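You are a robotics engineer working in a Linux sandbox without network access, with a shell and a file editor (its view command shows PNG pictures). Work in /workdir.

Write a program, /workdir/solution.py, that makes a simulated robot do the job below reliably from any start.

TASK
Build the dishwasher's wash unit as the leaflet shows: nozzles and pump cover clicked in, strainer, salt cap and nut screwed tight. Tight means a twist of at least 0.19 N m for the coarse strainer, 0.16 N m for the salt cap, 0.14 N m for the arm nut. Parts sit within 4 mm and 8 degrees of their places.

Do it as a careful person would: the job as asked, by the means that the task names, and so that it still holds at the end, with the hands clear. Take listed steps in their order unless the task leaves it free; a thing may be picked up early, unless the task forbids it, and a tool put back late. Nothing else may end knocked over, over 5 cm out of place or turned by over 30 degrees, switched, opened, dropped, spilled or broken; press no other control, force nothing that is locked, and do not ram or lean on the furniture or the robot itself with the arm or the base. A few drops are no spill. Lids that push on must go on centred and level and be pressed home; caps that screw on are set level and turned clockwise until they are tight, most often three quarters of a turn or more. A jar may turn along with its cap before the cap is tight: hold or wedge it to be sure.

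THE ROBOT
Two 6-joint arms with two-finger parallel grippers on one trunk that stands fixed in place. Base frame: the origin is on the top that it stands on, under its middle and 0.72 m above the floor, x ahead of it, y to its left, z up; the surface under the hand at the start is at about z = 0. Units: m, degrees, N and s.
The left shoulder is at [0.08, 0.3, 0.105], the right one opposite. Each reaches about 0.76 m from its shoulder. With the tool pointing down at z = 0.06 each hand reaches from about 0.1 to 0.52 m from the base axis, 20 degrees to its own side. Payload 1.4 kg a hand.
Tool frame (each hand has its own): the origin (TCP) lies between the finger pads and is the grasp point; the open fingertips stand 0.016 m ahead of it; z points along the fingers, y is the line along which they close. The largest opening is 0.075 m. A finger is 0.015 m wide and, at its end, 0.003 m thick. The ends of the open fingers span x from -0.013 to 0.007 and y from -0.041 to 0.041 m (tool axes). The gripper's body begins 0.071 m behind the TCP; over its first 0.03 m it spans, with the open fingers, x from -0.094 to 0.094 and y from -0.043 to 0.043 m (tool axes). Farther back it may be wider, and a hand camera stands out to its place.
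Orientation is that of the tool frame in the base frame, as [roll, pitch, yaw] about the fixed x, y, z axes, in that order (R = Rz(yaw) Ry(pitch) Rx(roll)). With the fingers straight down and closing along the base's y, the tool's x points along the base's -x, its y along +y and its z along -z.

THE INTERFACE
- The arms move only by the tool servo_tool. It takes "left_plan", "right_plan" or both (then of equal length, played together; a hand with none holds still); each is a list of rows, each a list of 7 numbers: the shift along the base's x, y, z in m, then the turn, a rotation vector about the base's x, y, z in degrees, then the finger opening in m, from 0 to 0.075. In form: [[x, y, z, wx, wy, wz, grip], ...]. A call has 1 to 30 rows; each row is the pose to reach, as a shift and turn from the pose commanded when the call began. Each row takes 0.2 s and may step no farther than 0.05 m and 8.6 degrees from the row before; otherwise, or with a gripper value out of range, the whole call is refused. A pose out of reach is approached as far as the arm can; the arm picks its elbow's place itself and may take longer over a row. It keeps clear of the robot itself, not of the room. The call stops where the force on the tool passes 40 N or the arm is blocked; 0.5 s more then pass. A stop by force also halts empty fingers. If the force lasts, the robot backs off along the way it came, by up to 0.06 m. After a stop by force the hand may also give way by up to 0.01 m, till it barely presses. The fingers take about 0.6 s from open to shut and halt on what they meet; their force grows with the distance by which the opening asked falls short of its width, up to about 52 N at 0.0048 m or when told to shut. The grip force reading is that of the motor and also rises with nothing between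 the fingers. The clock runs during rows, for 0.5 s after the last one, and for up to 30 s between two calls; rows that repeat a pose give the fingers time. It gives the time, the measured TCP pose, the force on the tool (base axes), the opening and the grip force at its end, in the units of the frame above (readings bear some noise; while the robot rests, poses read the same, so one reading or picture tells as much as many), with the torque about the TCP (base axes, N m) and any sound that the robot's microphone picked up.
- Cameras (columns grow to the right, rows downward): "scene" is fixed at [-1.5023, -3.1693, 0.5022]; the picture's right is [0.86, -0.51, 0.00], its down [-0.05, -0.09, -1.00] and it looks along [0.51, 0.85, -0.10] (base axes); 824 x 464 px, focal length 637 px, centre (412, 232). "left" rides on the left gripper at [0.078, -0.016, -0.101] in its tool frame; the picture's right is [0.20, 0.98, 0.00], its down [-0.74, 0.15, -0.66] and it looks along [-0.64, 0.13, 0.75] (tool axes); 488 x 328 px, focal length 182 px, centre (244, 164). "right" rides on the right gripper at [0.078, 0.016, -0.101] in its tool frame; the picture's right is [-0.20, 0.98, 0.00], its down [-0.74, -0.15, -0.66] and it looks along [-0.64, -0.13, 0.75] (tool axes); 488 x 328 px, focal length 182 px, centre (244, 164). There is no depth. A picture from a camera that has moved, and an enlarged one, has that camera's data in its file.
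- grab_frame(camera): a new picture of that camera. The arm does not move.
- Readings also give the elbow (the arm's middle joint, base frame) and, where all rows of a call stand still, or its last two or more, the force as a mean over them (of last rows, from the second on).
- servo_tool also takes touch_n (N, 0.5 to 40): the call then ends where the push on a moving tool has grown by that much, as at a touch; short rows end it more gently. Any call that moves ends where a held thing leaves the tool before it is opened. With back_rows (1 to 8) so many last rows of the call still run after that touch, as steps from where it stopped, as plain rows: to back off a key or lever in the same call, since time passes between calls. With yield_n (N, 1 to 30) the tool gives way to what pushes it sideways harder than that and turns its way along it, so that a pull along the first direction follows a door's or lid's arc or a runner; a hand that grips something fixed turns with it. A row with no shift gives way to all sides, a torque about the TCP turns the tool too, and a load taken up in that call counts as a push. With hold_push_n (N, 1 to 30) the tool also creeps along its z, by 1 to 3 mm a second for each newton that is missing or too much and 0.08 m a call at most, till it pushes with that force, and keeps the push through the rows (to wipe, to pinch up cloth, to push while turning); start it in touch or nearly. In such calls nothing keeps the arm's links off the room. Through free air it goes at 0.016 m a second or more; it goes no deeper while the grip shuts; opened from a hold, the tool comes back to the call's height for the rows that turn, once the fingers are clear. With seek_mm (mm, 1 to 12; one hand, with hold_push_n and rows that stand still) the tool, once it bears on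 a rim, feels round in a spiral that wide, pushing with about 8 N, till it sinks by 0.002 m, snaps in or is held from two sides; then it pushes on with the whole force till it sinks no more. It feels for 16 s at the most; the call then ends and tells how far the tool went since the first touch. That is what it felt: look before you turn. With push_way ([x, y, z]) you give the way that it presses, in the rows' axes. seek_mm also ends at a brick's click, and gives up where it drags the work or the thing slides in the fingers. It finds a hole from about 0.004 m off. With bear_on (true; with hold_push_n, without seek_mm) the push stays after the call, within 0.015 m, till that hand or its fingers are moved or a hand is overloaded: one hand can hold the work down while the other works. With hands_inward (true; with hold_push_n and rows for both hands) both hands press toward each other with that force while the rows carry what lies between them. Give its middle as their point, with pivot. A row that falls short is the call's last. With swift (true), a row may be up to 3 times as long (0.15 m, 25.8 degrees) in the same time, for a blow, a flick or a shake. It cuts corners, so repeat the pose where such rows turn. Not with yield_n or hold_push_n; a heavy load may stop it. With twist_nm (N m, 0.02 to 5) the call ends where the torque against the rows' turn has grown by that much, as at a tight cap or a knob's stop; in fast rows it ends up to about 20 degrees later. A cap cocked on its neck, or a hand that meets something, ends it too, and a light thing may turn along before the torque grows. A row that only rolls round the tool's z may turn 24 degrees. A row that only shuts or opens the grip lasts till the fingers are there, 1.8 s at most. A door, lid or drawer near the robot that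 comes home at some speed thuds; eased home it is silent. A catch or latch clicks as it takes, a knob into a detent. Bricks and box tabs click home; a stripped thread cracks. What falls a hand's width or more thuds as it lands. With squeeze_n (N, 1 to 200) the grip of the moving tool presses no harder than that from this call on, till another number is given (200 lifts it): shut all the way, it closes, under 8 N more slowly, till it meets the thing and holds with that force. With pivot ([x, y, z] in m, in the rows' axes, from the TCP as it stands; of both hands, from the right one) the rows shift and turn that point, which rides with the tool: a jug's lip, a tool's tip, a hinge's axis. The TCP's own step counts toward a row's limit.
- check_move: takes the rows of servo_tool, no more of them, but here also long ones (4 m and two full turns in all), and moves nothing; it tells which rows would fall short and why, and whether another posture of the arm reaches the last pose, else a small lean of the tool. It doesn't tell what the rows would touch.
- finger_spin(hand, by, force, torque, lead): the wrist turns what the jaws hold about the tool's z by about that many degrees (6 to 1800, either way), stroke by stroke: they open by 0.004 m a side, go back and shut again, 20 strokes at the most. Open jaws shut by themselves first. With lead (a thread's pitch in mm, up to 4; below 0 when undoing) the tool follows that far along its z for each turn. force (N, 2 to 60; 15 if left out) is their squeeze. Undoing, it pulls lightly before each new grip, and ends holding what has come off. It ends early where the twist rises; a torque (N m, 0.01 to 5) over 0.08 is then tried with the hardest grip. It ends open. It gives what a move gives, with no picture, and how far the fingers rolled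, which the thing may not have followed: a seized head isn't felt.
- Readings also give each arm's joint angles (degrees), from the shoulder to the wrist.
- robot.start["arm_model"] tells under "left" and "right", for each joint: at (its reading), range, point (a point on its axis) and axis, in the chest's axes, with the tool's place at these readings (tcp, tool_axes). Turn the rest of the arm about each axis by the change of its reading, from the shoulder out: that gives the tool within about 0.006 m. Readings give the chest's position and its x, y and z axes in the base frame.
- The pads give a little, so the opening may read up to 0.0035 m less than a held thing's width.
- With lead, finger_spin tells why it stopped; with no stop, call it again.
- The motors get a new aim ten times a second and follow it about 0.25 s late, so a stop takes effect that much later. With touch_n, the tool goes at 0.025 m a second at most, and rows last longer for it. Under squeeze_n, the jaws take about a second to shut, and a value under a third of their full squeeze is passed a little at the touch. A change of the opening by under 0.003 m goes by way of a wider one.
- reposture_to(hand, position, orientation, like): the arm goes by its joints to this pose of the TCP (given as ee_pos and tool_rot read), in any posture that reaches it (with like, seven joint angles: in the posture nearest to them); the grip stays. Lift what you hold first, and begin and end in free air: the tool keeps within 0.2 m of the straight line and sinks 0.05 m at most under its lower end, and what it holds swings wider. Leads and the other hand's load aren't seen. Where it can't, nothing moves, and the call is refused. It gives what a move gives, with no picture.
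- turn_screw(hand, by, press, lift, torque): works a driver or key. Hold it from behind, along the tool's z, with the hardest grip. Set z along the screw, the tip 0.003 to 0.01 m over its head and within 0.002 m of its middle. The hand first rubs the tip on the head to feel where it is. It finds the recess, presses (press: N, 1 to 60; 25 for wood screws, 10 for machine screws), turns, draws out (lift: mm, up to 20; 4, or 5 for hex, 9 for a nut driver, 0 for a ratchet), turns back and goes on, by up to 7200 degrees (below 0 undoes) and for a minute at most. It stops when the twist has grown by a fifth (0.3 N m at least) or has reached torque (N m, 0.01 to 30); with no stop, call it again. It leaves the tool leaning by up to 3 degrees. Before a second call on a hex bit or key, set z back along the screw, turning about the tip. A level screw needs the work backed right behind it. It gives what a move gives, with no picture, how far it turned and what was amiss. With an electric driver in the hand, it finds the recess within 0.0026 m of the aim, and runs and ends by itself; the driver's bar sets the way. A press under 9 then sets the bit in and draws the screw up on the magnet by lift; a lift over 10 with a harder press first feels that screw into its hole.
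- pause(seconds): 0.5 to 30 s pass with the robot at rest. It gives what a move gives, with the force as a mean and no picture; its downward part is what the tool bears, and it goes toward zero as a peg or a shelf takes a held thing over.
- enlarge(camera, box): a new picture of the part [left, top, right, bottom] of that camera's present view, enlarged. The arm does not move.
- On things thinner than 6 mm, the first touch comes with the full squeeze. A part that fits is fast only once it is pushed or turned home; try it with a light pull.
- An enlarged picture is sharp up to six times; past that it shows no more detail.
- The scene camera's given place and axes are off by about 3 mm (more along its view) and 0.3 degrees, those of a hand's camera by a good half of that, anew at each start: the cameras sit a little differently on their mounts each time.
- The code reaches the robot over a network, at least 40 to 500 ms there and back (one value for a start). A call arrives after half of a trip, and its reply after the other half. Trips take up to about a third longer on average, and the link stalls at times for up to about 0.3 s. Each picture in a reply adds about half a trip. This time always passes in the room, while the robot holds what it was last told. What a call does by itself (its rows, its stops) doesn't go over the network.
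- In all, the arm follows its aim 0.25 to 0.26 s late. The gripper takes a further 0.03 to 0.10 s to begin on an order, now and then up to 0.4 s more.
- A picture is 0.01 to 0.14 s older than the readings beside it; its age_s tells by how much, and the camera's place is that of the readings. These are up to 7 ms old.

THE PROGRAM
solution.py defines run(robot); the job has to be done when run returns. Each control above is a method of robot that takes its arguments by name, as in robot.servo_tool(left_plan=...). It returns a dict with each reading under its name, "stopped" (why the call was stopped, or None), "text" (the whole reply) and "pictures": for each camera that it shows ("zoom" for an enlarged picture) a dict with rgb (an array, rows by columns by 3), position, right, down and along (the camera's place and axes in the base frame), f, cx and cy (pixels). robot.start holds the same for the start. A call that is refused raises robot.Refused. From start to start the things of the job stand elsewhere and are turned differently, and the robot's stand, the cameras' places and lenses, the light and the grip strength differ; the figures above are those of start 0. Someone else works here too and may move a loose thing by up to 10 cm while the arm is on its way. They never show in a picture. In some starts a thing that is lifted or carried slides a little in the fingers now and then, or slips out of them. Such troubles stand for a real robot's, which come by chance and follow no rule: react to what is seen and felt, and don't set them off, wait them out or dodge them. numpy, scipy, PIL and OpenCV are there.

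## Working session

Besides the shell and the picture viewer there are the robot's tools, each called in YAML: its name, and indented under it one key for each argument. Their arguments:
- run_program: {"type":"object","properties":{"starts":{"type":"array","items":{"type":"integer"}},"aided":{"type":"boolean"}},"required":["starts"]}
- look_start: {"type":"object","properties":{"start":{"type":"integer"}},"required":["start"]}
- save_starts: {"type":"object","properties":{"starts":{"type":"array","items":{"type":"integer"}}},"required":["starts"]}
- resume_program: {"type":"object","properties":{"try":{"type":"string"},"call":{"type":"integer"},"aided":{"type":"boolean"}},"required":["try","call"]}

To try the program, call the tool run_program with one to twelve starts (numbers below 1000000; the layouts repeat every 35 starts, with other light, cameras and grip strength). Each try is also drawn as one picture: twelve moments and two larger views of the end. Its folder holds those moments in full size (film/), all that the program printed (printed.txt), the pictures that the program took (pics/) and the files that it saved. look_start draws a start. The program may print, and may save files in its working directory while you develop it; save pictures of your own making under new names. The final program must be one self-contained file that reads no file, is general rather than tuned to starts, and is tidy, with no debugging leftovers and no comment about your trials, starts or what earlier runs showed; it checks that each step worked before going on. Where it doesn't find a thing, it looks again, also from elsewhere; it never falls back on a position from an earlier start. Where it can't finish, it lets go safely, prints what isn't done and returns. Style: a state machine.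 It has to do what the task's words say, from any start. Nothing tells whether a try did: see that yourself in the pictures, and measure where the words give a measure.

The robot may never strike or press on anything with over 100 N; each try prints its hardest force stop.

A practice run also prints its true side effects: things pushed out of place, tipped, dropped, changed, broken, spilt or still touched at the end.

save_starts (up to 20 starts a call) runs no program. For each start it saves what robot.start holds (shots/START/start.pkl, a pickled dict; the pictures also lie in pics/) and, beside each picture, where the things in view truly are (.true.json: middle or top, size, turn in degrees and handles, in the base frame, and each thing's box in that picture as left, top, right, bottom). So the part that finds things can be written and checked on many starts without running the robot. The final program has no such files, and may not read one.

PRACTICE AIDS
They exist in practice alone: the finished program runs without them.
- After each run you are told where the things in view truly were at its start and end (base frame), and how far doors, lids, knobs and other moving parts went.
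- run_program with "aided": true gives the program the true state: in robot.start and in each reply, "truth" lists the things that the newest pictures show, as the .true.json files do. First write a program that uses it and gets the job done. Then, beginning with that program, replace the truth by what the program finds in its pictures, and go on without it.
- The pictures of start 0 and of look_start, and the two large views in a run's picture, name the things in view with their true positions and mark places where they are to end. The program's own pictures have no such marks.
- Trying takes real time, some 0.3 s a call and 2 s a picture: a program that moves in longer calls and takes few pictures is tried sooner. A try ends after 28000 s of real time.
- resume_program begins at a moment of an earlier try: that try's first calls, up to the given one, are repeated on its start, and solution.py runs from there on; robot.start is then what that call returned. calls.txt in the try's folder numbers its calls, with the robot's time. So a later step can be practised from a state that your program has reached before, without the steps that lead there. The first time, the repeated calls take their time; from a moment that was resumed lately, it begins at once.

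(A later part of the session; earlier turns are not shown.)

```bash
cd /workdir && cat src/g_find.py src/h_bench.py
```

```text
# ---------------------------------------------------------------- finding things

CELL, FAR = 4., 560.
MAP = np.stack(np.meshgrid(np.arange(-60, 720, CELL), np.arange(-820, 820, CELL), [0.], indexing='ij'), -1)[:, :, 0]
USUAL_WOOD = np.array([.35, -.43, 4.8])
COLOURS = {  # by redness, blueness and brightness against the table's wood
    'blue': lambda r, b, v: (b > .58) & (r > -.9),
    'green': lambda r, b, v: (r < -.42) & (b < .15),
    'red': lambda r, b, v: (r > .33) & (b > -.13),
    'orange': lambda r, b, v: (r > .2) & (b < -.13),
    'yellow': lambda r, b, v: (r + b < -.27) & (b < -.1) & (abs(r + .14) < .26),
    'grey': lambda r, b, v: (b - r > .27) & (b < .58) & (r > -.5),
    'black': lambda r, b, v: COLOURS['grey'](r, b, v) & (v < -.1) | (v < -1.05) & (abs(r) < .3) & (abs(b - .2) < .35),
    'jet': lambda r, b, v: COLOURS['black'](r, b, v) & (v < -.35),
    'white': lambda r, b, v: COLOURS['grey'](r, b, v) & (v > -.15),
    'mesh': lambda r, b, v: COLOURS['grey'](r, b, v) & (v < .3) | (b - r > .13) & (abs(b) < .4) & (abs(v + .7) < .5),
}
LOOKALIKES = [(IMPELLER, WASHER), (SLEEVE, STRAINER, PILLAR, NUT), (COVER, RING), (CHECK_VALVE, DRIVE)]
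AXES = np.array([rot(2, around) @ rot(1, tilt) @ UP for tilt in np.arange(0, 181, 22.5)
                 for around in np.linspace(0, 360, max(1, round(16 * np.sin(tilt * RAD))), endpoint=False)])
NOZZLE_BOARD = [Slab(box(95, 125), 0, 8, levels=[8]), Slab(box(80, 42, 0, -65), 8, 20, levels=[20], skin=1.5),
                *[Slab(box(75, 3, 0, y), 8, 16, levels=[16]) for y in (11, 29)],
                *[bore(x, y, 4.5, 21, 12, 8) for x in (-60, -20, 20, 60) for y in (-40, -90)]]
SUMP_BOARD = [Slab(box(105, 125), 0, 8, levels=[8]), Slab(box(16, 16, 72, -88), 8, 24, levels=[24], step=3.)]


def in_reach(points):
    return (points[..., 0] > -40) & (np.minimum(*(norm((points - base)[..., :2]) for base in BASE.values())) < 660)


def shades(picture):
    return cv2.transform(np.log(picture.smooth + 8), np.array([[1, -1, 0], [0, -1, 1], [1 / 3] * 3]))


def wood_shade(picture, otherwise=USUAL_WOOD):
    """The shade of the table in a whole picture."""
    pixels = np.argwhere(picture.free[::3, ::3]) * 3
    values = shades(picture)[tuple(pixels[in_reach(picture.at_height(pixels[:, ::-1], 0))].T)]
    warm = values[values[:, 0] - values[:, 1] > .45]
    return np.median(warm, 0) if len(warm) > 1000 else otherwise


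def coloured(picture, colour):
    return COLOURS[colour](*cv2.split(shades(picture) - np.float32(picture.wood))) & picture.free


def from_above(picture, image, z):
    """An image of a picture's, laid on the map at a height; zero where the map is not seen."""
    Q = place(inv(picture.pose), MAP + z * UP)
    u = np.where(Q[..., 2:] > 20, picture.project(Q), -9).astype(np.float32)
    return cv2.remap((image * picture.free).astype(np.float32), u, None, cv2.INTER_LINEAR)


def best_place(layers, stencils, region):
    """Slides and turns stencils over layers of the map; the pose in a region where they agree most."""
    options = []
    for yaw in np.arange(0, 180, 3):
        score = region * sum(cv2.filter2D(layer, -1, stencil, borderType=cv2.BORDER_CONSTANT)
                             for layer, stencil in zip(layers, stencils(yaw)))
        options.append((score.max(), pose(MAP.reshape(-1, 3)[score.argmax()], rot(2, yaw))))
    return max(options, key=lambda option: option[0])[1]


def on_stencil(corners, yaw):
    return np.round((np.array(corners) @ rot(2, yaw)[:2, :2].T / CELL + 55)[:, ::-1] * 16).astype(np.int32)


def grey_patch(pictures, corners, z):
    """Where a flat grey thing of this outline best stands out from the wood."""
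    def stencils(yaw):
        inside = cv2.fillPoly(np.zeros((111, 111), np.float32), [on_stencil(corners, yaw)], 1, 8, 4)
        rim = cv2.dilate(inside, np.ones((11, 11))) - inside
        return [inside / inside.sum() - rim / rim.sum()]
    grey = sum(from_above(picture, 2. * coloured(picture, 'grey') - 1, z) for picture in pictures)
    return best_place([np.clip(grey, -1, 1)], stencils, in_reach(MAP))


def either_way(pictures, shapes, T, sigmas):
    """Fits a thing at T and half a turn from it; the better of the two."""
    pictures = sorted(pictures, key=lambda picture: -len(picture.edges(shapes, T)[0]))[:3]
    fits = []
    for half_turn in 0, 180:
        found, _ = fit(pictures, shapes, T @ pose(R=rot(2, half_turn)), spread(sigmas))
        fits.append(fit(pictures, shapes, found, spread(np.multiply(sigmas, .4))))
    return max(fits, key=lambda found: found[1])


def find_plate(picture):
    """The sump plate in one picture, however far off the camera's pose is."""
    return either_way([picture], PLATE, grey_patch([picture], rounded(135, 88, 25), DECK), (7, 7, 12, 3, 3, 3))


def find_wash_arm(pictures):
    T = pose(12 * UP) @ grey_patch(pictures, ARM_OUTLINE, 22)
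    return either_way(pictures, WASH_ARM.shapes, T, (8, 6, 6, 3, 1.5, 2))


def find_leaflet(pictures, wash_arm):
    """The middle of the foot of the leaflet, which leans back behind the wash arm."""
    leaning, page = pose(R=rot(1, -70)), [Slab(box(140, 210, 140), -1, 0, levels=[0], step=12.)]
    guess = pose(wash_arm[:3, 3] * [1, 1, 0] + [75, 0, 0])
    pictures = sorted(pictures, key=lambda picture: -len(picture.edges(page, guess @ leaning)[0]))[:4]
    fits = [fit(pictures[k:] + pictures[:k], page, guess @ leaning, spread((5, 35, 14, 2.5, 1, 1))) for k in range(4)]
    T, found = max(fits, key=lambda entry: entry[1])
    foot = T[:3, 3] - T[:3, 0] * T[2, 3] / T[2, 0]
    return pose(foot, rot(2, bearing(T[:, 1]) - 90)) if found > .5 else guess, found


def find_board(pictures, shapes, near):
    """A wooden board on the wooden table, by its edges on the map."""
    corners = shapes[0].corners[::2, :2]

    def stencils(yaw):
        layers = np.zeros((2, 111, 111), np.float32)
        points = on_stencil(corners, yaw)
        for k in range(4):
            for layer, wave in zip(layers, (np.cos, np.sin)):
                cv2.line(layer, points[k], points[k - 1], float(wave(2 * (yaw + 90 * k) * RAD)), 1, 8, 4)
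        return layers

    layers, views = 0, .5
    for picture in pictures:
        seen = cv2.erode(from_above(picture, ~coloured(picture, 'grey'), 6), np.ones((5, 5))) > .99
        brightness = from_above(picture, shades(picture)[..., 2], 6)
        gy, gx = cv2.Sobel(brightness, -1, 1, 0), cv2.Sobel(brightness, -1, 0, 1)
        layers = layers + np.array([gx * gx - gy * gy, 2 * gx * gy]) * seen / (gx * gx + gy * gy + .1)
        views = views + seen
    layers = [cv2.GaussianBlur(np.float32(layer / views), (0, 0), 1) for layer in layers]
    return either_way(pictures, shapes, best_place(layers, stencils, norm(MAP - near) < 220), (4, 4, 1.5, .4, .4, 1.5))


def filled(picture, kind, distance):
    """The pixels of a kind's colour, with small gaps and all holes closed."""
    gap = int(np.clip((4 if kind is SLEEVE else 1.5) * picture.f / distance, 1, 31))
    mask = cv2.morphologyEx(coloured(picture, kind.colour).astype(np.uint8), cv2.MORPH_CLOSE, np.ones((gap, gap)))
    outlines, _ = cv2.findContours(mask, cv2.RETR_LIST, cv2.CHAIN_APPROX_SIMPLE)
    for outline in outlines:
        if cv2.contourArea(outline) < (2.5 * kind.size * picture.f / distance) ** 2:
            cv2.drawContours(mask, [outline], 0, 1, -1)
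    return mask


def sightings(picture, kind):
    """Places where a whole picture shows a patch of a kind's colour and about its size."""
    _, _, stats, middles = cv2.connectedComponentsWithStats(filled(picture, kind, 330))
    points = picture.at_height(middles[1:], kind.height / 2 + (14 if kind in (RING, WASHER) else 4))
    Q = place(inv(picture.pose), points)
    areas = stats[1:, 4] * Q[:, 2] ** 3 / picture.f ** 2 / norm(Q)
    share = areas / (kind.radius * (1.3 * kind.height + 2 * kind.radius))
    keep = in_reach(points) & (share > .15) & (share < 3.5) & (stats[1:, 4] > 5) & (norm(Q) < FAR)
    return points[keep], np.exp(-np.log(share[keep]) ** 2)


def candidates(pictures, kind):
    """Places where several pictures agree on a sighting, the best first, each with its share of the votes."""
    seen = [sightings(picture, kind) for picture in pictures]
    points = np.vstack([spots for spots, _ in seen])
    votes, voters = np.zeros(len(points)), np.full(len(points), 1.)
    for picture, (spots, weights) in zip(pictures, seen):
        eye = picture.pose[:3, 3]
        distance = norm(points - eye)
        weight = picture.shows(place(inv(picture.pose), points)) * (distance < FAR) * 300 / distance
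        miss = norm(np.cross((points - eye)[:, None], unit(spots - eye))) / (8 + .12 * kind.size)
        votes += weight * (weights * np.exp(-miss ** 2 / 2)).max(1, initial=0)
        voters += weight
    chosen = []
    for k in np.argsort(-votes / voters):
        if votes[k] / voters[k] > .08 and all(norm(points[k] - point) > kind.size * .8 for point, _ in chosen):
            chosen.append((points[k], votes[k] / voters[k]))
    return chosen


def likeness(picture, kind, T, mask):
    """How well a part at T would explain the pixels of its colour, from 0 to 1."""
    height, width = mask.shape
    whole = picture.silhouette(pieces(kind.shapes, T), (height + 300, width + 300), -150)
    inside = whole[150:-150, 150:-150]
    around = cv2.distanceTransform(1 - inside, cv2.DIST_L2, 3) < .2 * np.sqrt(whole.sum())
    seen, mask = (inside > 0) & picture.free, mask > 0
    return (seen & mask).sum() / max((seen | around & mask).sum(), .7 * whole.sum(), 1)


def usual(kind, T):
    """How readily a part would rest this way: upright, tipped on an edge, on its side or on its head."""
    tilt, slender = angle(T[:3, 2], UP), kind.height > 2.6 * kind.radius
    if tilt < 33:
        return 1 if tilt < 8 else .75 if slender else .95
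    if slender:
        return .93 if 65 < tilt < 115 or tilt > 170 else .75
    return .55 if kind.height < kind.radius else .75


def identify(picture, kind, point, floor, depth=3):
    """The part near a point in an enlarged picture, however it lies."""
    distance = norm(point - picture.pose[:3, 3])
    mask = filled(picture, kind, distance)

    def resting(axis, pixel):
        middle = picture.at_height(pixel, floor + kind.rise(axis))
        return pose(middle, swing(UP, axis)) @ pose(-kind.middle)

    centre, solids, guesses = picture.pixel(point), pieces(kind.shapes, np.eye(4)), []
    spans = picture.pixel(point + kind.size * picture.pose[:3, :2].T) - centre
    scale = 24 / norm(spans).max()
    shift = np.c_[scale * np.eye(2), 40 - scale * centre]
    small = cv2.warpAffine(cv2.blur(np.float32(picture.free * (2. * mask - 1)), (3, 3)), shift, (81, 81))
    astray = np.float32(.1 * ((np.indices((39, 39)) - 19.) ** 2).sum(0) * (kind.size / 24 / 25) ** 2)
    for axis in AXES[AXES[:, 2] > -.1] if kind.two_ended else AXES:
        T = resting(axis, centre)
        inside = np.float32(picture.silhouette([place(T, s) for s in solids], (43, 43), centre - 21 / scale, scale))
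        rim = .5 * (cv2.dilate(inside, np.ones((5, 5))) - inside)
        scores = cv2.matchTemplate(small, (inside - rim) / max(inside.sum() + rim.sum(), 1), cv2.TM_CCORR)
        _, score, _, best = cv2.minMaxLoc(scores - astray)
        guesses.append((score + .5 * usual(kind, T) + .1 * (axis[2] > .99), axis, centre + (np.array(best) - 19) / scale))
    guesses.sort(key=lambda guess: -guess[0])
    tried, options = [], [Part(kind, pose(point), 0.)]
    for score, axis, pixel in guesses:
        if len(tried) < 5 and score > max(.7, guesses[0][0] - .22) and all(angle(axis, a) > 30 for a in tried):
            tried.append(axis)
            part = appraise(picture, kind, resting(axis, pixel), (2, 2, 2, 8, 8, .1), depth, mask)
            options.append(appraise(picture, kind, part.pose, (2, 2, 2, 4, 4, .1), depth / 2, mask, coarse=False))
    return max(options, key=lambda part: part.trust * len(picture.edges(kind.shapes, part.pose)[0]) ** .15)


def appraise(picture, kind, guess, sigmas, depth=0, mask=None, coarse=True):
    """Fits a part near a guess, `depth` more freely along the line of sight; trust goes by edges and colour."""
    eye = picture.pose[:3, 3]
    sight = place(inv(guess), eye) - kind.middle
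    slide = np.r_[depth * unit(sight), 0, 0, 0]
    T, found = fit([picture], kind.shapes, guess, spread(sigmas, kind.middle) + np.outer(slide, slide), coarse)
    mask = filled(picture, kind, norm(sight)) if mask is None else mask
    if kind.two_ended and T[2, 2] < 0:
        T = T @ about(kind.middle, rot(0, 180))
    return Part(kind, T, found * np.sqrt(likeness(picture, kind, T, mask)) * usual(kind, T), eye)
# ---------------------------------------------------------------- the workbench

LOW, HIGH = (170, 175), (245, 245)  # radius and height of the hand for a view; the first view is its parking place
VIEWS = {'left': [(-12, *HIGH), (-12, *LOW), (30, *LOW), (80, *LOW), (70, 200, 245), (25, *HIGH)],
         'right': [(-30, *HIGH), (-65, *LOW), (-15, *LOW), (30, *LOW), (80, *LOW), (15, *HIGH)]}
PLATE_VIEWS = [(360, 50, 0), (300, 70, 0), (310, 65, 35), (310, 65, -35)]
BOARDS = [(SUMP_BOARD, SUMP_BOARD_BLOCKS, (SLEEVE, IMPELLER, CHECK_VALVE, SALT_CAP, STRAINER, COVER, PILLAR)),
          (NOZZLE_BOARD, NOZZLE_BOARD_BLOCKS, (RING, WASHER, NUT, SPRAY, DRIVE))]
ROBOT_FEET = [(0, 0, 0, 0, 56, 0, 85)] + [(x, y, *row) for x, y, _ in BASE.values()
                                          for row in ((38, 102, 0, 0, 10), (0, 0, 40, 0, 120))]
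UNSEEN_TABLE = [(400, 0, 300, 800, 0, 0, 125)]
SURE, LIKELY = .55, .33


class Bench:
    """The two hands, what stands on the table and what is built, and the looking that tells it."""

    def __init__(self, robot):
        self.link, self.calibration = Link(robot), Calibration()
        self.hands = [Hand(name, self.link, self.calibration) for name in HANDS]
        self.loose, self.built, self.arm_yaw = [], [], 0.
        self.boards, self.backdrop, self.patch = np.zeros((0, 8)), np.zeros((0, 8)), None

    def seat(self, kind, hole=0):
        spun = pose(R=rot(2, self.arm_yaw if kind is WASH_ARM or kind in HOLES else 0))
        return self.calibration.plate() @ spun @ pose([*(kind.seat or (hole, 0)), kind.home])

    def fitted(self):
        return [Part(kind, self.seat(kind, hole)) for kind, hole in self.built]

    def free_holes(self, kind):
        return [hole for hole in HOLES.get(kind, [0]) if (kind, hole) not in self.built]

    def missing(self, kind):
        known = [built for built, _ in self.built] + [part.kind for part in self.loose]
        return LEAFLET.count(kind) - known.count(kind)

    def floor(self, point):
        """The height of what a part at this point would lie on."""
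        flats = np.vstack([self.boards, blocks(self.calibration.plate(), PLATE_BLOCKS[:1])])
        return flats[sideways(point, flats) < 0, 7].max(initial=0)

    def obstacles(self, without=()):
        """All that stands on the table, but for the parts or the built kinds named."""
        parts = [part for part in self.loose if part not in without]
        parts += [part for part in self.fitted() if part.kind not in without]
        return np.vstack([blocks(np.eye(4), ROBOT_BLOCKS), blocks(self.calibration.plate(), PLATE_BLOCKS),
                          self.boards, self.backdrop, *[part.blocks() for part in parts]])

    def room(self, hand, *without):
        if self.patch is None:
            return Room(self.calibration, blocks(np.eye(4), ROBOT_BLOCKS + UNSEEN_TABLE), box(2e3, 2e3))
        other, = [other for other in self.hands if other is not hand]
        parked = self.parking(other)
        body = [blocks(pose(place(parked, point)), [(0, 0, 0, 0, radius, -rise, rise)])
                for point, radius, rise in (((0, 0, -10), 45, 28), ((0, 0, -120), 100, 70))]
        obstacles = np.vstack([self.obstacles((hand.load, *without)), *body])
        return Room(self.calibration, obstacles, self.patch, hand.setbacks)

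    def widen_patch(self):
        rows = np.vstack([blocks(np.eye(4), ROBOT_BLOCKS), blocks(self.calibration.plate(), PLATE_BLOCKS), self.boards,
                          *[part.blocks() for part in self.loose]])
        corners = [row[:2] + box(*(row[3:5] + row[5])) @ rot(2, -row[2])[:2, :2] for row in rows]
        self.patch = np.vstack(corners + ([] if self.patch is None else [self.patch]))

    def parking(self, hand):
        return hand.lookout(*VIEWS[hand.name][0])

    def park(self, hand):
        if norm((self.parking(hand) - hand.tool)[:3, 3]) > 25:
            hand.travel(self.parking(hand), self.room(hand), None if hand.load else FULL_OPENING)

    def go(self, hand, goal, opening=None):
        """Takes a hand to a pose, with the other one parked."""
        for other in self.hands:
            if other is not hand:
                self.park(other)
        moved = twist_of(inv(hand.tool) @ goal)
        if norm(moved[:3]) > 3 or norm(moved[3:]) > 1 or opening not in (None, hand.jaws):
            hand.travel(goal, self.room(hand), opening)

    def view_from(self, hand, goal):
        self.go(hand, goal, None if hand.load else FULL_OPENING)
        picture = hand.snap()
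        picture.aim = goal
        if hand.load:
            picture.cover(pieces(hand.load.kind.shapes, picture.tool @ hand.held))
        return picture

    def cover_known(self, picture):
        solids = [solid for part in self.fitted() + self.loose for solid in part.pieces()]
        picture.cover(solids + pieces(PLATE, self.calibration.plate()) + prisms(blocks(np.eye(4), ROBOT_FEET)))

    # -- the plate

    def find_plate(self, hands):
        """Looks for the plate as if its place were unknown."""
        for view in (30, *LOW), (25, *HIGH), (80, *LOW), (55, 200, 245):
            for hand in hands:
                picture = self.view_from(hand, hand.lookout(*view))
                T, found = find_plate(picture)
                log('plate', hand.name, view, found, T[:3, 3], bearing(T[:, 0]))  #dbg
                if found > (.5 if self.built else .62):
                    self.calibration.put_plate(T, (40, 40, 10))
                    self.calibration.saw_plate(hand.name, picture.q, inv(picture.pose) @ T)
                    return
        raise Trouble('the sump plate is not to be found')

    def sight_plate(self, picture):
        """Refines the calibration by a whole picture of the plate; whether the plate was there."""
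        covariance = self.calibration.spread(picture.hand, picture.q) + spread((1, 1, 1, .2, .2, .2))
        T, _ = fit([picture], PLATE, self.calibration.plate(), covariance)
        T, found = fit([picture], PLATE, T, spread((3, 3, 3, 1, 1, 1)))
        log('sight', picture.hand, found, twist_of(inv(self.calibration.plate()) @ T))  #dbg
        if found > .6:
            self.calibration.saw_plate(picture.hand, picture.q, inv(picture.pose) @ T)
        return found > .6

    def calibrate(self, hand):
        """Views the plate from several sides; the pictures that showed it."""
        middle, shown = self.calibration.plate()[:3, 3] + UP * DECK, []
        for view in PLATE_VIEWS:
            goal = hand.watching(middle, *view)
            if goal is not None:
                picture = self.view_from(hand, goal)
                if not shown:
                    T, found = find_plate(picture)
                    if found > .62:
                        self.calibration.saw_plate(hand.name, picture.q, inv(picture.pose) @ T)
                        shown.append(picture)
                elif self.sight_plate(picture):
                    shown.append(picture)
        return shown

    # -- loose parts

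    def inspect(self, hand, point, kinds, depth):
        """Enlarges a spot; the part of these kinds that it most likely shows."""
        zoom = hand.snap(point, 1.3 * max(kind.size for kind in kinds) + 25)
        self.cover_known(zoom)
        floor = self.floor(point) if self.patch is not None else 6
        finds = [identify(zoom, kind, point, floor, depth) for kind in kinds]
        zoom.asked = [(part.kind.name, point, part.pose, part.trust) for part in finds]  #dbg
        return max(finds, key=lambda part: part.trust)

    def best_views(self, pictures, point):
        """The pictures that show a point, the nearest and clearest first."""
        def remoteness(picture):
            Q = place(inv(picture.pose), point + np.array([(*corner, 0) for corner in box(20, 20)]))
            return norm(Q).mean() * (3 - 2 * picture.shows(Q).mean()) / unit(picture.pose[:3, 3] - point)[2] ** .3
        return sorted(pictures, key=remoteness)

    def vacant(self, part):
        """Whether a part could be there, with the leaflet and the other parts where they are."""
        return (sideways(part.middle, self.backdrop) > 10).all() and not any(map(part.overlaps, self.loose))

    def visits(self, pictures, kind, doubtful):
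        """The likeliest places for the missing parts of a kind, each with a picture not yet used for it."""
        options = []
        for point, votes in candidates(pictures, kind):
            guess = Part(kind, pose(point - kind.middle))
            trusts = [part.trust for asked, part in doubtful if asked.kind is kind and asked.overlaps(guess)]
            if self.vacant(guess):
                picture = self.best_views(pictures, point)[len(trusts) % len(pictures)]
                options.append((votes * np.prod([min(1.5 * trust, .7) for trust in trusts]), picture, guess))
        return [option[1:] for option in sorted(options, key=lambda option: -option[0])[:self.missing(kind)]]

    def gather(self, pictures, kinds, depth=4, rounds=6):
        """Inspects the likeliest places in the pictures till no part of the kinds is missing."""
        doubtful = []
        for _ in range(rounds):
            for picture in pictures if any(map(self.missing, kinds)) else ():
                self.cover_known(picture)
            visits = [visit for kind in filter(self.missing, kinds) for visit in self.visits(pictures, kind, doubtful)]
            for picture, guess in sorted(visits, key=lambda visit: -pictures.index(visit[0])):
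                if self.missing(guess.kind) and self.vacant(guess):
                    hand = self.hands[HANDS.index(picture.hand)]
                    self.go(hand, picture.aim, FULL_OPENING)
                    hand.wood = picture.wood
                    alike = next((group for group in LOOKALIKES if guess.kind in group), [guess.kind])
                    part = self.inspect(hand, guess.middle, list(filter(self.missing, alike)), depth)
                    log('inspect', guess.kind.name, guess.middle, part.kind.name, part.trust, part.middle, angle(part.pose[:3, 2], UP))  #dbg
                    if part.trust > SURE and self.vacant(part):
                        self.loose.append(part)
                    else:
                        doubtful.append((guess, part))
        for _, part in sorted(doubtful, key=lambda entry: -entry[1].trust):
            if part.trust > LIKELY and self.missing(part.kind) and self.vacant(part):
                self.loose.append(part)

    def ground(self, part):
        """Slides a part along its line of sight till it lies on what is under it."""
        axis = part.pose[:3, 2]
        downhill = unit(axis * axis[2] - UP) * part.kind.radius * (norm(axis[:2]) > .15)
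        for _ in range(2):
            sight = part.middle - part.eye
            gap = part.middle[2] - part.kind.rise(axis) - self.floor(part.middle + downhill)
            part.pose = pose(-sight * gap / sight[2]) @ part.pose

    def survey(self, pictures):
        """Finds the wash arm on its rest with the leaflet behind it, the other parts and the boards."""
        for hand in self.hands[::-1]:
            pictures += [self.view_from(hand, hand.lookout(*view)) for view in VIEWS[hand.name][::-1]]
        for picture in pictures:
            picture.relocate()
            self.cover_known(picture)
        T, found = find_wash_arm(pictures)
        log('arm', found, T[:3, 3], bearing(T[:, 0]))  #dbg
        if found > .6:
            self.loose.append(Part(WASH_ARM, T, found))
            self.boards = blocks(pose(T[:3, 3] * [1, 1, 0], T[:3, :3]), ARM_REST_BLOCKS)
            self.backdrop = blocks(pose(T[:3, 3] * [1, 1, 0]), LEAFLET_BLOCKS)
        self.gather(pictures, SMALL_KINDS, 10)
        for shapes, rows, kinds in BOARDS:
            near = [part.middle for part in self.loose if part.kind in kinds]
            T, found = find_board(pictures, shapes, np.median(near, 0)) if near else (None, 0)
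            log('board', found, T[:3, 3], bearing(T[:, 0]))  #dbg
            if found > .4:
                self.boards = np.vstack([self.boards, blocks(pose(T[:3, 3] * [1, 1, 0], T[:3, :3]), rows)])
        for part in self.loose:
            if part.kind is not WASH_ARM:
                self.ground(part)
        self.widen_patch()
```

```bash
cd /workdir && cat src/i_grasps.py dev/sim.py dev/hook.py dev/s1.py dev/s2.py dev/mx.sh dev/off.py dev/v.py
```

```text
# ---------------------------------------------------------------- the choice of grasps

TIP, FINGER_WAY = np.array([2.5, 0, 16]), np.array([-.37, 0, -.93])
STEP = 7.5
HEADINGS = np.arange(0, 360, STEP)
LEANS = np.r_[-180:-60:STEP, -60:60:5., 60:180:STEP]
HOVER, OVER_MOUTH = 30., 12.
REGRASP, TURNING, HOPELESS = 4., 2.5, 60.  # costs


@dataclass
class Plan:
    cost: float
    part: Part
    hand: Hand
    grip: np.ndarray
    hole: float = 0.
    rest: np.ndarray = None  # where it is put down to be grasped anew, if it cannot go to its seat at once


def grips(kind, leans=LEANS):
    """Tool poses in a part's frame, by their lean from its axis; it may be grasped from any heading with each."""
    R = rot(1, -leans) @ DOWN
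    heights = np.interp(abs(leans), [60, 120], [kind.grip_at, kind.low_grip or kind.grip_at])
    depths = kind.depth * np.interp(abs(leans), [20, 50], [1, .6])
    return pose(heights[:, None] * UP - (R @ (TIP + depths[:, None] * FINGER_WAY)[..., None])[..., 0], R)


def arm_grips(offsets):
    return np.concatenate([pose([x, 0, 0]) @ grips(WASH_ARM, LEANS[abs(LEANS) < 50]) for x in offsets])


def spun(T, headings=HEADINGS):
    return T @ pose(R=rot(2, headings))


def flipped(kind, T):
    return T @ about(kind.middle, rot(0, 180))


def sides(kind, T):
    """The poses that a part at T might as well be said to have."""
    if kind is WASH_ARM:
        return spun(T, np.array([0, 180]))
    ends = [T, flipped(kind, T)] if kind.two_ended and abs(T[2, 2]) < .6 else [T]
    return np.concatenate([spun(end, HEADINGS + bearing(end[2, :2])) for end in ends])


def hovering(T):
    """The pose from which the open hand slides down to T."""
    y = T[..., :3, 1]
    return pose(HOVER * unit(UP - y * y[..., 2:])) @ T


def longest_run(good):
    """The first and last of the longest unbroken range of HEADINGS that are good."""
    count = np.arange(2 * len(good))
    runs = (count - np.maximum.accumulate(np.where(np.tile(good, 2), -1, count))).clip(None, len(good))
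    return STEP * (runs.argmax() - runs.max() + 1), STEP * runs.argmax()


def stroke_range(costs):
    return longest_run(costs < costs.min() + 2)


class Planner:
    def __init__(self, bench):
        self.bench = bench

    def working(self, hand, room, kind, poses, above, elevation, balls=None):
        """Cost of the open hand at poses and above them, where its camera should look down steeply enough."""
        balls = hand_balls(hand.name, kind.gape) if balls is None else balls
        costs, steep = np.full(poses.shape[:-2], UNFIT), poses[..., 2, 2] < -.45
        costs[steep] = room.cost(hand.name, poses[steep], balls)
        fair = costs < HOPELESS
        sight = place(above[fair], MOUNT[hand.name][:3, 3]) - place(poses[fair], TIP)
        costs[fair] += room.cost(hand.name, above[fair], balls) + (
            (angle(sight, UP) + elevation - 90).clip(0) / 12) ** 2
        return costs

    def picking(self, hand, part, T, options):
        """Tool poses and their costs for a part at T, by grip and side."""
        poses = sides(part.kind, T) @ options[:, None]
        return poses, self.working(hand, self.bench.room(hand, part), part.kind, poses, hovering(poses), 30)

    def seating(self, hand, part, seat, options, headings=HEADINGS):
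        """Cost of bringing a part home, by grip and heading."""
        kind, room = part.kind, self.bench.room(hand, part)
        placed = spun(pose(UP * kind.drop) @ seat, headings)
        poses = placed @ options[:, None]
        above = pose(UP * (kind.mouth + OVER_MOUTH - kind.home - kind.drop)) @ poses
        costs = self.working(hand, room, kind, poses, above, 35)
        costs += ((angle(options[:, :3, 2], -UP) / 45) ** 2)[:, None]
        if kind is WASH_ARM:
            yaws = bearing(placed[:, :3, 0]) - bearing(self.bench.calibration.plate()[:, 0])
            costs += self.arm_crowding(yaws) + abs(wrap(yaws, 180)) / 90 + (abs(options[:, 0, 3]) > 40)[:, None] * 2
        return costs

    def arm_crowding(self, yaws):
        """Cost of the wash arm on the spindle at these yaws, by its nearness to the robot."""
        balls = load_balls(WASH_ARM, pose(UP * WASH_ARM.home))
        points = place(spun(self.bench.calibration.plate(), yaws), balls[:, :3])
        return tightness(distances(points, blocks(np.eye(4), ROBOT_BLOCKS)).min((1, 2)) - balls[0, 3], 10)

    def seat_table(self, part, hole, options):
        """Least cost of seating a part, by hand and grip."""
        costs = np.array([self.seating(hand, part, self.bench.seat(part.kind, hole), options)
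                          for hand in self.bench.hands])
        if part.kind.torque:
            return np.apply_along_axis(lambda row: row.min() + 90 / (20 + np.ptp(stroke_range(row))), 2, costs)
        return costs.min(2)

    def rest_table(self, part, T, options):
        return np.array([self.picking(hand, part, T, options)[1].min(1) for hand in self.bench.hands])

    def spots(self, part, hands, count):
        """Free and level places that these hands reach well."""
        grid, rows = MAP[::4, ::4].reshape(-1, 3), self.bench.obstacles((part,))
        apart, flat = sideways(grid, rows) - part.kind.size / 2, rows[:, 7] < 10
        clear = apart[:, ~flat].min(1)
        level = ((apart[:, flat] > 10) | (apart[:, flat] < -10 - part.kind.size)).all(1)
        radii = np.array([norm(grid - BASE[hand.name]) for hand in hands])
        costs = (((radii - 320).clip(0) / 100) ** 2 + ((240 - radii).clip(0) / 50) ** 2).sum(0)
        costs += 3 * (1 - clear / 90).clip(0) ** 2
        costs[~level | (clear < 15) | (self.bench.room(hands[0]).outside(grid) > -50)] = UNFIT
        chosen = []
        while len(chosen) < count and costs.min() < UNFIT:
            spot = grid[costs.argmin()]
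            chosen.append(spot + UP * self.bench.floor(spot))
            costs[norm(grid - spot) < 60] = UNFIT
        return chosen

    def plan(self, kind):
        """The cheapest start toward the next seat for a part of this kind."""
        hands = self.bench.hands
        options = arm_grips((0, 67, -67)) if kind is WASH_ARM else grips(kind)
        tables = [(self.rest_table(part, part.pose, options), part) for part in self.bench.loose if part.kind is kind]
        here, part = min(tables, key=lambda entry: entry[0].min())
        tables = [(self.seat_table(part, hole, options), hole) for hole in self.bench.free_holes(kind)]
        seat, hole = min(tables, key=lambda entry: min((here + entry[0]).min(), entry[0].min() + REGRASP + 2))
        first, last = (hands[table.min(1).argmin()] for table in (here, seat))
        rests, tables, onward, via = [], [], seat, seat[None]
        for extra in self.rests(part, first, last) if kind is not WASH_ARM else ():
            if (here + onward).min() < here.min() + seat.min() + REGRASP * (1 + bool(rests)) + 1 + 2 * bool(rests):
                break
            rests += extra
            tables += [self.rest_table(part, T, options) for T in extra]
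            for _ in range(3 * bool(rests)):
                via = np.array([seat] + [table + (table + onward).min() + REGRASP for table in tables])
                onward = via.min(0)
        way, hand, grip = np.unravel_index((here + via).argmin(), via.shape)
        return Plan((here + via).min(), part, hands[hand], options[grip], hole, rests[way - 1] if way else None)

    def rests(self, part, first, last):
        """Poses to put a part down in: first upright between the hands, then near the first one and lying too."""
        yield [pose(spot) for spot in self.spots(part, [first, last], 4)]
        spots, kind = self.spots(part, [first], 2), part.kind
        lying = [pose(spot + UP * kind.rise(R[:, 2]), R) @ pose(-kind.middle) for spot in spots
                 for R in rot(2, bearing(spot - BASE[first.name]) + np.arange(0, 360, 45)) @ rot(1, 100)]
        yield [pose(spot) for spot in spots + self.spots(part, [last], 2)] + lying

    def free_yaws(self):
        """The yaws to which the wash arm can be spun without meeting the robot."""
        yaws = self.bench.arm_yaw + np.arange(-180, 181, STEP)
        costs, middle = self.arm_crowding(yaws), len(yaws) // 2
        free = costs < max(.5, costs[middle] + .01)
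        return yaws[middle - free[middle::-1].cumprod().sum() + 1:middle + free[middle:].cumprod().sum()]

    def better_yaw(self, plan):
        """A yaw of the wash arm that brings its free holes much nearer to a nozzle's hand, or None."""
        kind, bench = plan.part.kind, self.bench
        options, yaws = grips(kind, np.arange(-10, 41, 12.5)), self.free_yaws()
        room, balls = bench.room(plan.hand, WASH_ARM, *HOLES), hand_balls(plan.hand.name, kind.gape)
        holes = pose([(hole, 0, kind.mouth + OVER_MOUTH) for hole in bench.free_holes(kind)])
        poses = spun((spun(bench.calibration.plate(), yaws)[:, None] @ holes)[:, :, None], HEADINGS[::4])
        poses = poses[:, :, None] @ options[:, None]
        costs = room.cost(plan.hand.name, poses, balls) * 2 + (angle(poses[..., :3, 2], -UP) / 30) ** 2
        costs = costs.min((2, 3)).clip(None, REGRASP + 3)
        best = (costs.mean(1) + abs(yaws - bench.arm_yaw) / 180).argmin()
        now = abs(yaws - bench.arm_yaw).argmin()
        return yaws[best] if costs[best].min() + TURNING < costs[now].min() else None

    def turning(self, yaw):
        """The hand and tool poses that spin the wash arm toward a yaw, as far as one grasp can."""
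        bench, choices = self.bench, []
        yaws = np.linspace(bench.arm_yaw, yaw, int(abs(yaw - bench.arm_yaw) / STEP) + 2)
        options = arm_grips((0, 67, -67, 105, -105, 143, -143))
        options = np.concatenate(spun(pose(UP * (WASH_ARM.home + 2)), np.array([0, 180]))[:, None] @ options)
        poses = spun(bench.calibration.plate(), yaws) @ options[:, None]
        for hand in bench.hands:
            costs = self.working(hand, bench.room(hand, WASH_ARM, *HOLES), WASH_ARM, poses, hovering(poses), 30)
            totals = np.maximum.accumulate(costs, 1) + abs(yaws - yaw) / 20 + TURNING * (yaws != yaw)
            totals = totals[:, 1:] + ((angle(options[:, :3, 2], -UP) / 45) ** 2)[:, None]
            grip, end = np.unravel_index(totals.argmin(), totals.shape)
            choices.append((totals.min(), hand, poses[grip, :end + 2]))
        return min(choices, key=lambda choice: choice[0])

    def screwing(self, part):
        """The hand, grip and range of headings for the longest strokes on a part that sits on its thread."""
        options, choices = grips(part.kind, LEANS[abs(LEANS) < 50]), []
        for hand in self.bench.hands:
            poses = spun(pose(part.pose[:3, 3])) @ options[:, None]
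            low = pose(UP * (part.kind.home - part.pose[2, 3])) @ poses
            costs = self.working(hand, self.bench.room(hand, part), part.kind, low, pose(UP * 5) @ poses, 0)
            for grip, row in zip(options, costs):
                last, first = stroke_range(row)
                spare = max(0, first - last - 165) / 2
                cost = row.min() + 400 / (5 + min(first - last, 165)) + (angle(grip[:3, 2], -UP) / 25) ** 2
                choices.append((cost, hand, grip, first - spare, last + spare))
        return min(choices, key=lambda choice: choice[0])


exec(open('/workdir/dev/off.py').read());import time
cv2.setNumThreads(1)
class Fake: start={}
def bench_of(n):
    b=Bench(Fake);tr={t[0]:t for t in LAY[n]};P=lambda t:pose([t[1][0]*1e3,t[1][1]*1e3,0],rot(2,t[2]))
    b.calibration.put_plate(P(tr['sump plate']),(1,1,1));A=P(tr['wash arm'])
    NB=P(tr['nozzle board']) if 'nozzle board' in tr else P(tr['bearing ring'])@pose([45,-20,0])
    B=[blocks(A,ARM_REST_BLOCKS),blocks(NB,NOZZLE_BOARD_BLOCKS)]+([blocks(P(tr['sump board']),SUMP_BOARD_BLOCKS)] if 'sump board' in tr else [])
    b.boards=np.vstack(B);b.backdrop=blocks(pose(A[:3,3]),LEAFLET_BLOCKS)
    for name,c,yaw,tilt in LAY[n]:
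        if name in KN:
            k=KN[name];c=np.array(c)*1e3;a=yaw-90
            if 2<tilt<40:
                d=rot(2,HEADINGS)@[20,0,0];f=np.array([b.floor(c+x) for x in d]);a=bearing(-(d*f[:,None]).sum(0))
            T=pose(c,rot(2,a)@rot(1,tilt) if k is not WASH_ARM else rot(2,yaw))@pose(-k.middle);p=Part(k,T,1,c+UP*300)
            if k is not WASH_ARM and not 2<tilt<80: b.ground(p)
            b.loose.append(p)
    b.widen_patch();return b
def lean(g): return angle(g[:3,2],-UP)*np.sign(g[0,2])
def play(n,verbose=False):
    b=bench_of(n);pl=Planner(b);o=[];t0=time.time()
    for k in LEAFLET:
        if not any(p.kind is k for p in b.loose): continue
        s=k.name.split()[1][:4] if k not in HOLES else k.name[:2];txt=''
        for it in range(6):
            p=pl.plan(k)
            if k in HOLES and 'turn' not in txt and p.cost>4:
                y=pl.better_yaw(p)
                if y is not None:
                    txt+=' turn%+d'%(y-b.arm_yaw)
                    for _ in range(4):
                        c,h,poses=pl.turning(y);b.arm_yaw+=sum(wrap(np.diff(bearing(poses[:,:3,1]))));txt+='(%s%.0f)'%(h.name[0],c)
                        if abs(y-b.arm_yaw)<2: break
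                    continue
            txt+=' %s%+.0f:%.0f'%(p.hand.name[0].upper(),lean(p.grip),p.cost)
            if p.rest is None: break
            p.part.pose=p.rest
            if p.rest[2,2]<.5: p.part.pose=pose(p.part.middle*[1,1,0]+UP*(k.radius+b.floor(p.part.middle)),rot(2,bearing(p.rest[:3,2]))@rot(1,90))@pose(-k.middle)
        if k is WASH_ARM: b.arm_yaw=HEADINGS[pl.seating(p.hand,p.part,b.seat(k),p.grip[None])[0].argmin()];txt+=' y%d'%wrap(b.arm_yaw,180)
        if k.torque:
            p.part.pose=pose(UP*k.pitch*k.turns)@b.seat(k);c,h,g,f,l=pl.screwing(p.part)
            if c>5.5: txt+=' s%s%+.0f/%.0f:%.0f'%(h.name[0],lean(g),f-l,c)
        b.loose.remove(p.part);b.built.append((k,p.hole))
        if verbose or it or p.cost>7 or ' s' in txt: o.append(s+txt)
    if abs(wrap(b.arm_yaw,180))>3:
        Y=pl.free_yaws();y=Y[(abs(wrap(Y,180))+abs(Y-b.arm_yaw)/100).argmin()];c,h,poses=pl.turning(y);o.append('align%+d>%d(%s%.0f)'%(y-b.arm_yaw,wrap(y,180),h.name[0],c))
    print('%2d %3.0fs'%(n,time.time()-t0),' | '.join(o),flush=True)
if __name__=='__main__':
    for n in eval(sys.argv[1]): play(n,len(sys.argv)>2)
import pickle,time as _time,sys as _sys
np.set_printoptions(precision=2,suppress=True,linewidth=220)
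_L=[None]
def log(*a):
    l=_L[0];print('%d|%.0f'%(l.calls,l.readings['time_s']) if l else '',*[np.round(x,1) if isinstance(x,np.ndarray) else '%.2f'%x if isinstance(x,(float,np.floating)) else x for x in a])
def watch(link,name,args,r):
    _L[0]=link;link.calls+=1
    for t in r.get('truth') or []: link.truth.setdefault(t['name'],[]);link.truth[t['name']]=[u for u in link.truth[t['name']] if u['call']==link.calls or ('nozzle' in t['name'] and 'board' not in t['name'] and np.linalg.norm(np.subtract(u['centre'],t['centre']))>.01)]+[dict(t,call=link.calls)]
    ex=[l for l in r['text'].split('\n') if 'of its own' not in l and not l.startswith(('left_','right_','chest','time_s','left joints allow','right joints allow','taken','head','stops so far','stopped in'))]
    if (ex or r['stopped']) and name!='check_move': log(' #',name,r['stopped'] or '',' / '.join(ex)[:300])
def pack(p):
    d={k:v for k,v in p.__dict__.items() if k not in('smooth','directions','calibration','rgb','free') and not k.startswith('_')}
    d['drawn']=[u.astype(np.float32) for u in d.get('drawn',[])[-3:]]
    d['png']=cv2.imencode('.png',p.rgb)[1];d['free']=np.packbits(p.free);d['shape']=p.free.shape;return d
def keep(link,p):
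    p.call=link.calls;link.pictures.append(p)
    for i,q in enumerate(link.pictures[:-4]):
        if not isinstance(q,dict) and _sys.getrefcount(q)<=5: link.pictures[i]=pack(q)
def save(link): pickle.dump([p if isinstance(p,dict) else pack(p) for p in link.pictures],open('pics.pkl','wb'))
def show(h,tag=''):
    r=h.link.readings;n=h.name
    log(tag,h.tool[:3,3],'F',np.array(r.get(n+'_mean force',r[n+'_wrist_force'])),'T',r[n+'_ft_torque'],'o %.1f'%h.opening,r[n+'_finger_force'])
def which(b):
    c=b.calibration.plate()
    return min(LAY,key=lambda n:norm(np.array(LAY[n][0][1][:2])*1e3-c[:2,3])+abs(wrap(LAY[n][0][2]-bearing(c[:,0]))))
def report(b):
    n=which(b);left=list(b.loose);o=[];t=LAY[n][0];M=b.calibration.plate()@inv(pose([t[1][0]*1e3,t[1][1]*1e3,0],rot(2,t[2])));M=pose(b.calibration.plate()[:3,3]-np.array([*t[1][:2],0])*1e3)
    for name,c,yaw,tilt in LAY[n]:
        c=place(M,np.array(c)*1e3);P=[p for p in left if p.kind.name==name]
        if name in [k.name for k in LEAFLET]:
            p=min(P,key=lambda p:norm(p.middle-c)) if P else None
            if p is None or norm(p.middle-c)>25: o.append('MISSED %s %s t%d'%(name,c,tilt));continue
            left.remove(p);t=angle(p.pose[:3,2],UP)
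            if norm(p.middle-c)>7 or abs(t-tilt)>7 or p.trust<.5: o.append('%s %s t%d/%d q%.2f'%(name,(p.middle-c).round(),t,tilt,p.trust))
        elif name in('sump board','nozzle board'):
            B=b.boards[b.boards[:,3]==(105 if 'sump' in name else 95)]
            if not len(B) or norm(B[0,:2]-c[:2])>6 or abs(wrap(B[0,2]-yaw))>2: o.append('%s %s'%(name,(B[0,:3]-[*c[:2],yaw]).round() if len(B) else 'none'))
    for p in left: o.append('extra %s %s q%.2f'%(p.kind.name,p.middle.round(),p.trust))
    print('L%d'%n,'pics',len(b.link.pictures),'cpu %.0f'%_time.process_time(),'; '.join(o))
def dump(b,tag):
    pickle.dump((b.calibration.x,b.calibration.P,b.link.calls,[(p.kind.name,p.pose,p.trust,p.eye) for p in b.loose],[(k.name,h) for k,h in b.built],b.arm_yaw,b.boards,b.backdrop,b.patch,[H.wood for H in b.hands]),open('state_%s.pkl'%tag,'wb'))
def run(robot):
    cv2.setNumThreads(1)
    b=Bench(robot)
    try:
        for h in b.hands: b.park(h)
        b.find_plate(b.hands)
        ps=[p for h in b.hands for p in b.calibrate(h)]
        b.survey(ps);dump(b,'0');report(b)
    finally: save(b.link)
#!/bin/bash
cd /workdir; cat src/[a-z]_*.py dev/hook.py dev/laytxt.py dev/s1.py dev/$1.py > solution.py; python -c "exec(open('solution.py').read())"
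# offline helpers: exec(open('dev/off.py').read())
import glob,pickle,sys
for _f in sorted(glob.glob('/workdir/src/[a-z]_*.py')): exec(compile(open(_f).read(),_f,'exec'))
np.set_printoptions(precision=2,suppress=True,linewidth=220)
def log(*a): print(*[np.round(x,1) if isinstance(x,np.ndarray) else '%.2f'%x if isinstance(x,(float,np.floating)) else x for x in a])
sys.path.insert(0,'/workdir/dev')
from mos import mosaic
def revive(d):
    p=Picture.__new__(Picture);p.__dict__.update({k:v for k,v in d.items() if k not in('png','free','shape','drawn')})
    p.rgb=cv2.imdecode(d['png'],1);p.free=np.unpackbits(d['free'])[:d['shape'][0]*d['shape'][1]].reshape(d['shape']).astype(bool)
    p.smooth=cv2.GaussianBlur(p.rgb.astype(np.float32),(0,0),.6);p.directions=None;return p
_C={}
def pic(run,call):
    if run not in _C: _C[run]=pickle.load(open(sorted(glob.glob(f'/workdir/runs/{run}*'))[0]+'/pics.pkl','rb'))
    return revive([d for d in _C[run] if d['call']==call][0])
def drawn(p):
    im=p.rgb.copy()
    for U,col in zip(p.__dict__.get('drawn',[])[::-1][:3],((0,255,0),(255,0,255),(0,255,255))):
        for u in U: cv2.circle(im,(int(u[0]*16),int(u[1]*16)),10,col,-1,cv2.LINE_AA,4)
    return im
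def sheet(ps,cols=3,name='a',scale=1,labels=None): mosaic([drawn(p) if hasattr(p,'rgb') else p for p in ps],cols,f'/workdir/pics/{name}.png',scale=scale,labels=labels)
LAYS=pickle.load(open('/workdir/dev/layouts.pkl','rb'))
exec(open('/workdir/dev/laytxt.py').read())
def old(n,cal):
    L=pickle.load(open(glob.glob(f'/workdir/runs/0[01][901]_start{n}')[0]+'/log.pkl','rb'))
    ps=[Picture(list(r['pictures'].values())[0],list(r['pictures'])[0],75,cal) for k,r in L if k=='pic']
    for p in ps: p.wood=wood_shade(p)
    return ps
KN={k.name:k for k in LEAFLET}
def oldcal(n):
    cal=Calibration();cal.x,cal.P=pickle.load(open('/workdir/dev/oldcal%d.pkl'%(n%2),'rb'))[n];return cal
# usage: v.py RUN out cols idx [scale]  (idx over pictures; prefix c for call numbers range a:b)
import sys,glob,pickle,cv2,numpy as np;sys.path.insert(0,'/workdir/dev')
from mos import mosaic
P=pickle.load(open(glob.glob(f'/workdir/runs/{sys.argv[1]}*')[0]+'/pics.pkl','rb'));a=sys.argv[4]
if a[0]=='c': C=set(eval('list(np.r_[%s])'%a[1:]));idx=[i for i,p in enumerate(P) if p['call'] in C]
else: idx=eval('list(np.r_[%s])'%a.replace('N',str(len(P))))
ims=[]
for i in idx:
    im=cv2.imdecode(P[i]['png'],1)
    if 'raw' not in sys.argv:
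      for U,col in zip(P[i].get('drawn',[])[::-1][:3],((0,255,0),(255,0,255),(0,255,255))):
        for u in U: cv2.circle(im,(int(u[0]*16),int(u[1]*16)),10,col,-1,cv2.LINE_AA,4)
    ims.append(im)
print(len(P),len(ims));mosaic(ims,int(sys.argv[3]),'/workdir/pics/'+sys.argv[2]+'.png',scale=float(sys.argv[5]) if len(sys.argv)>5 else 1,labels=['%d c%d'%(i,P[i]['call']) for i in idx])
```

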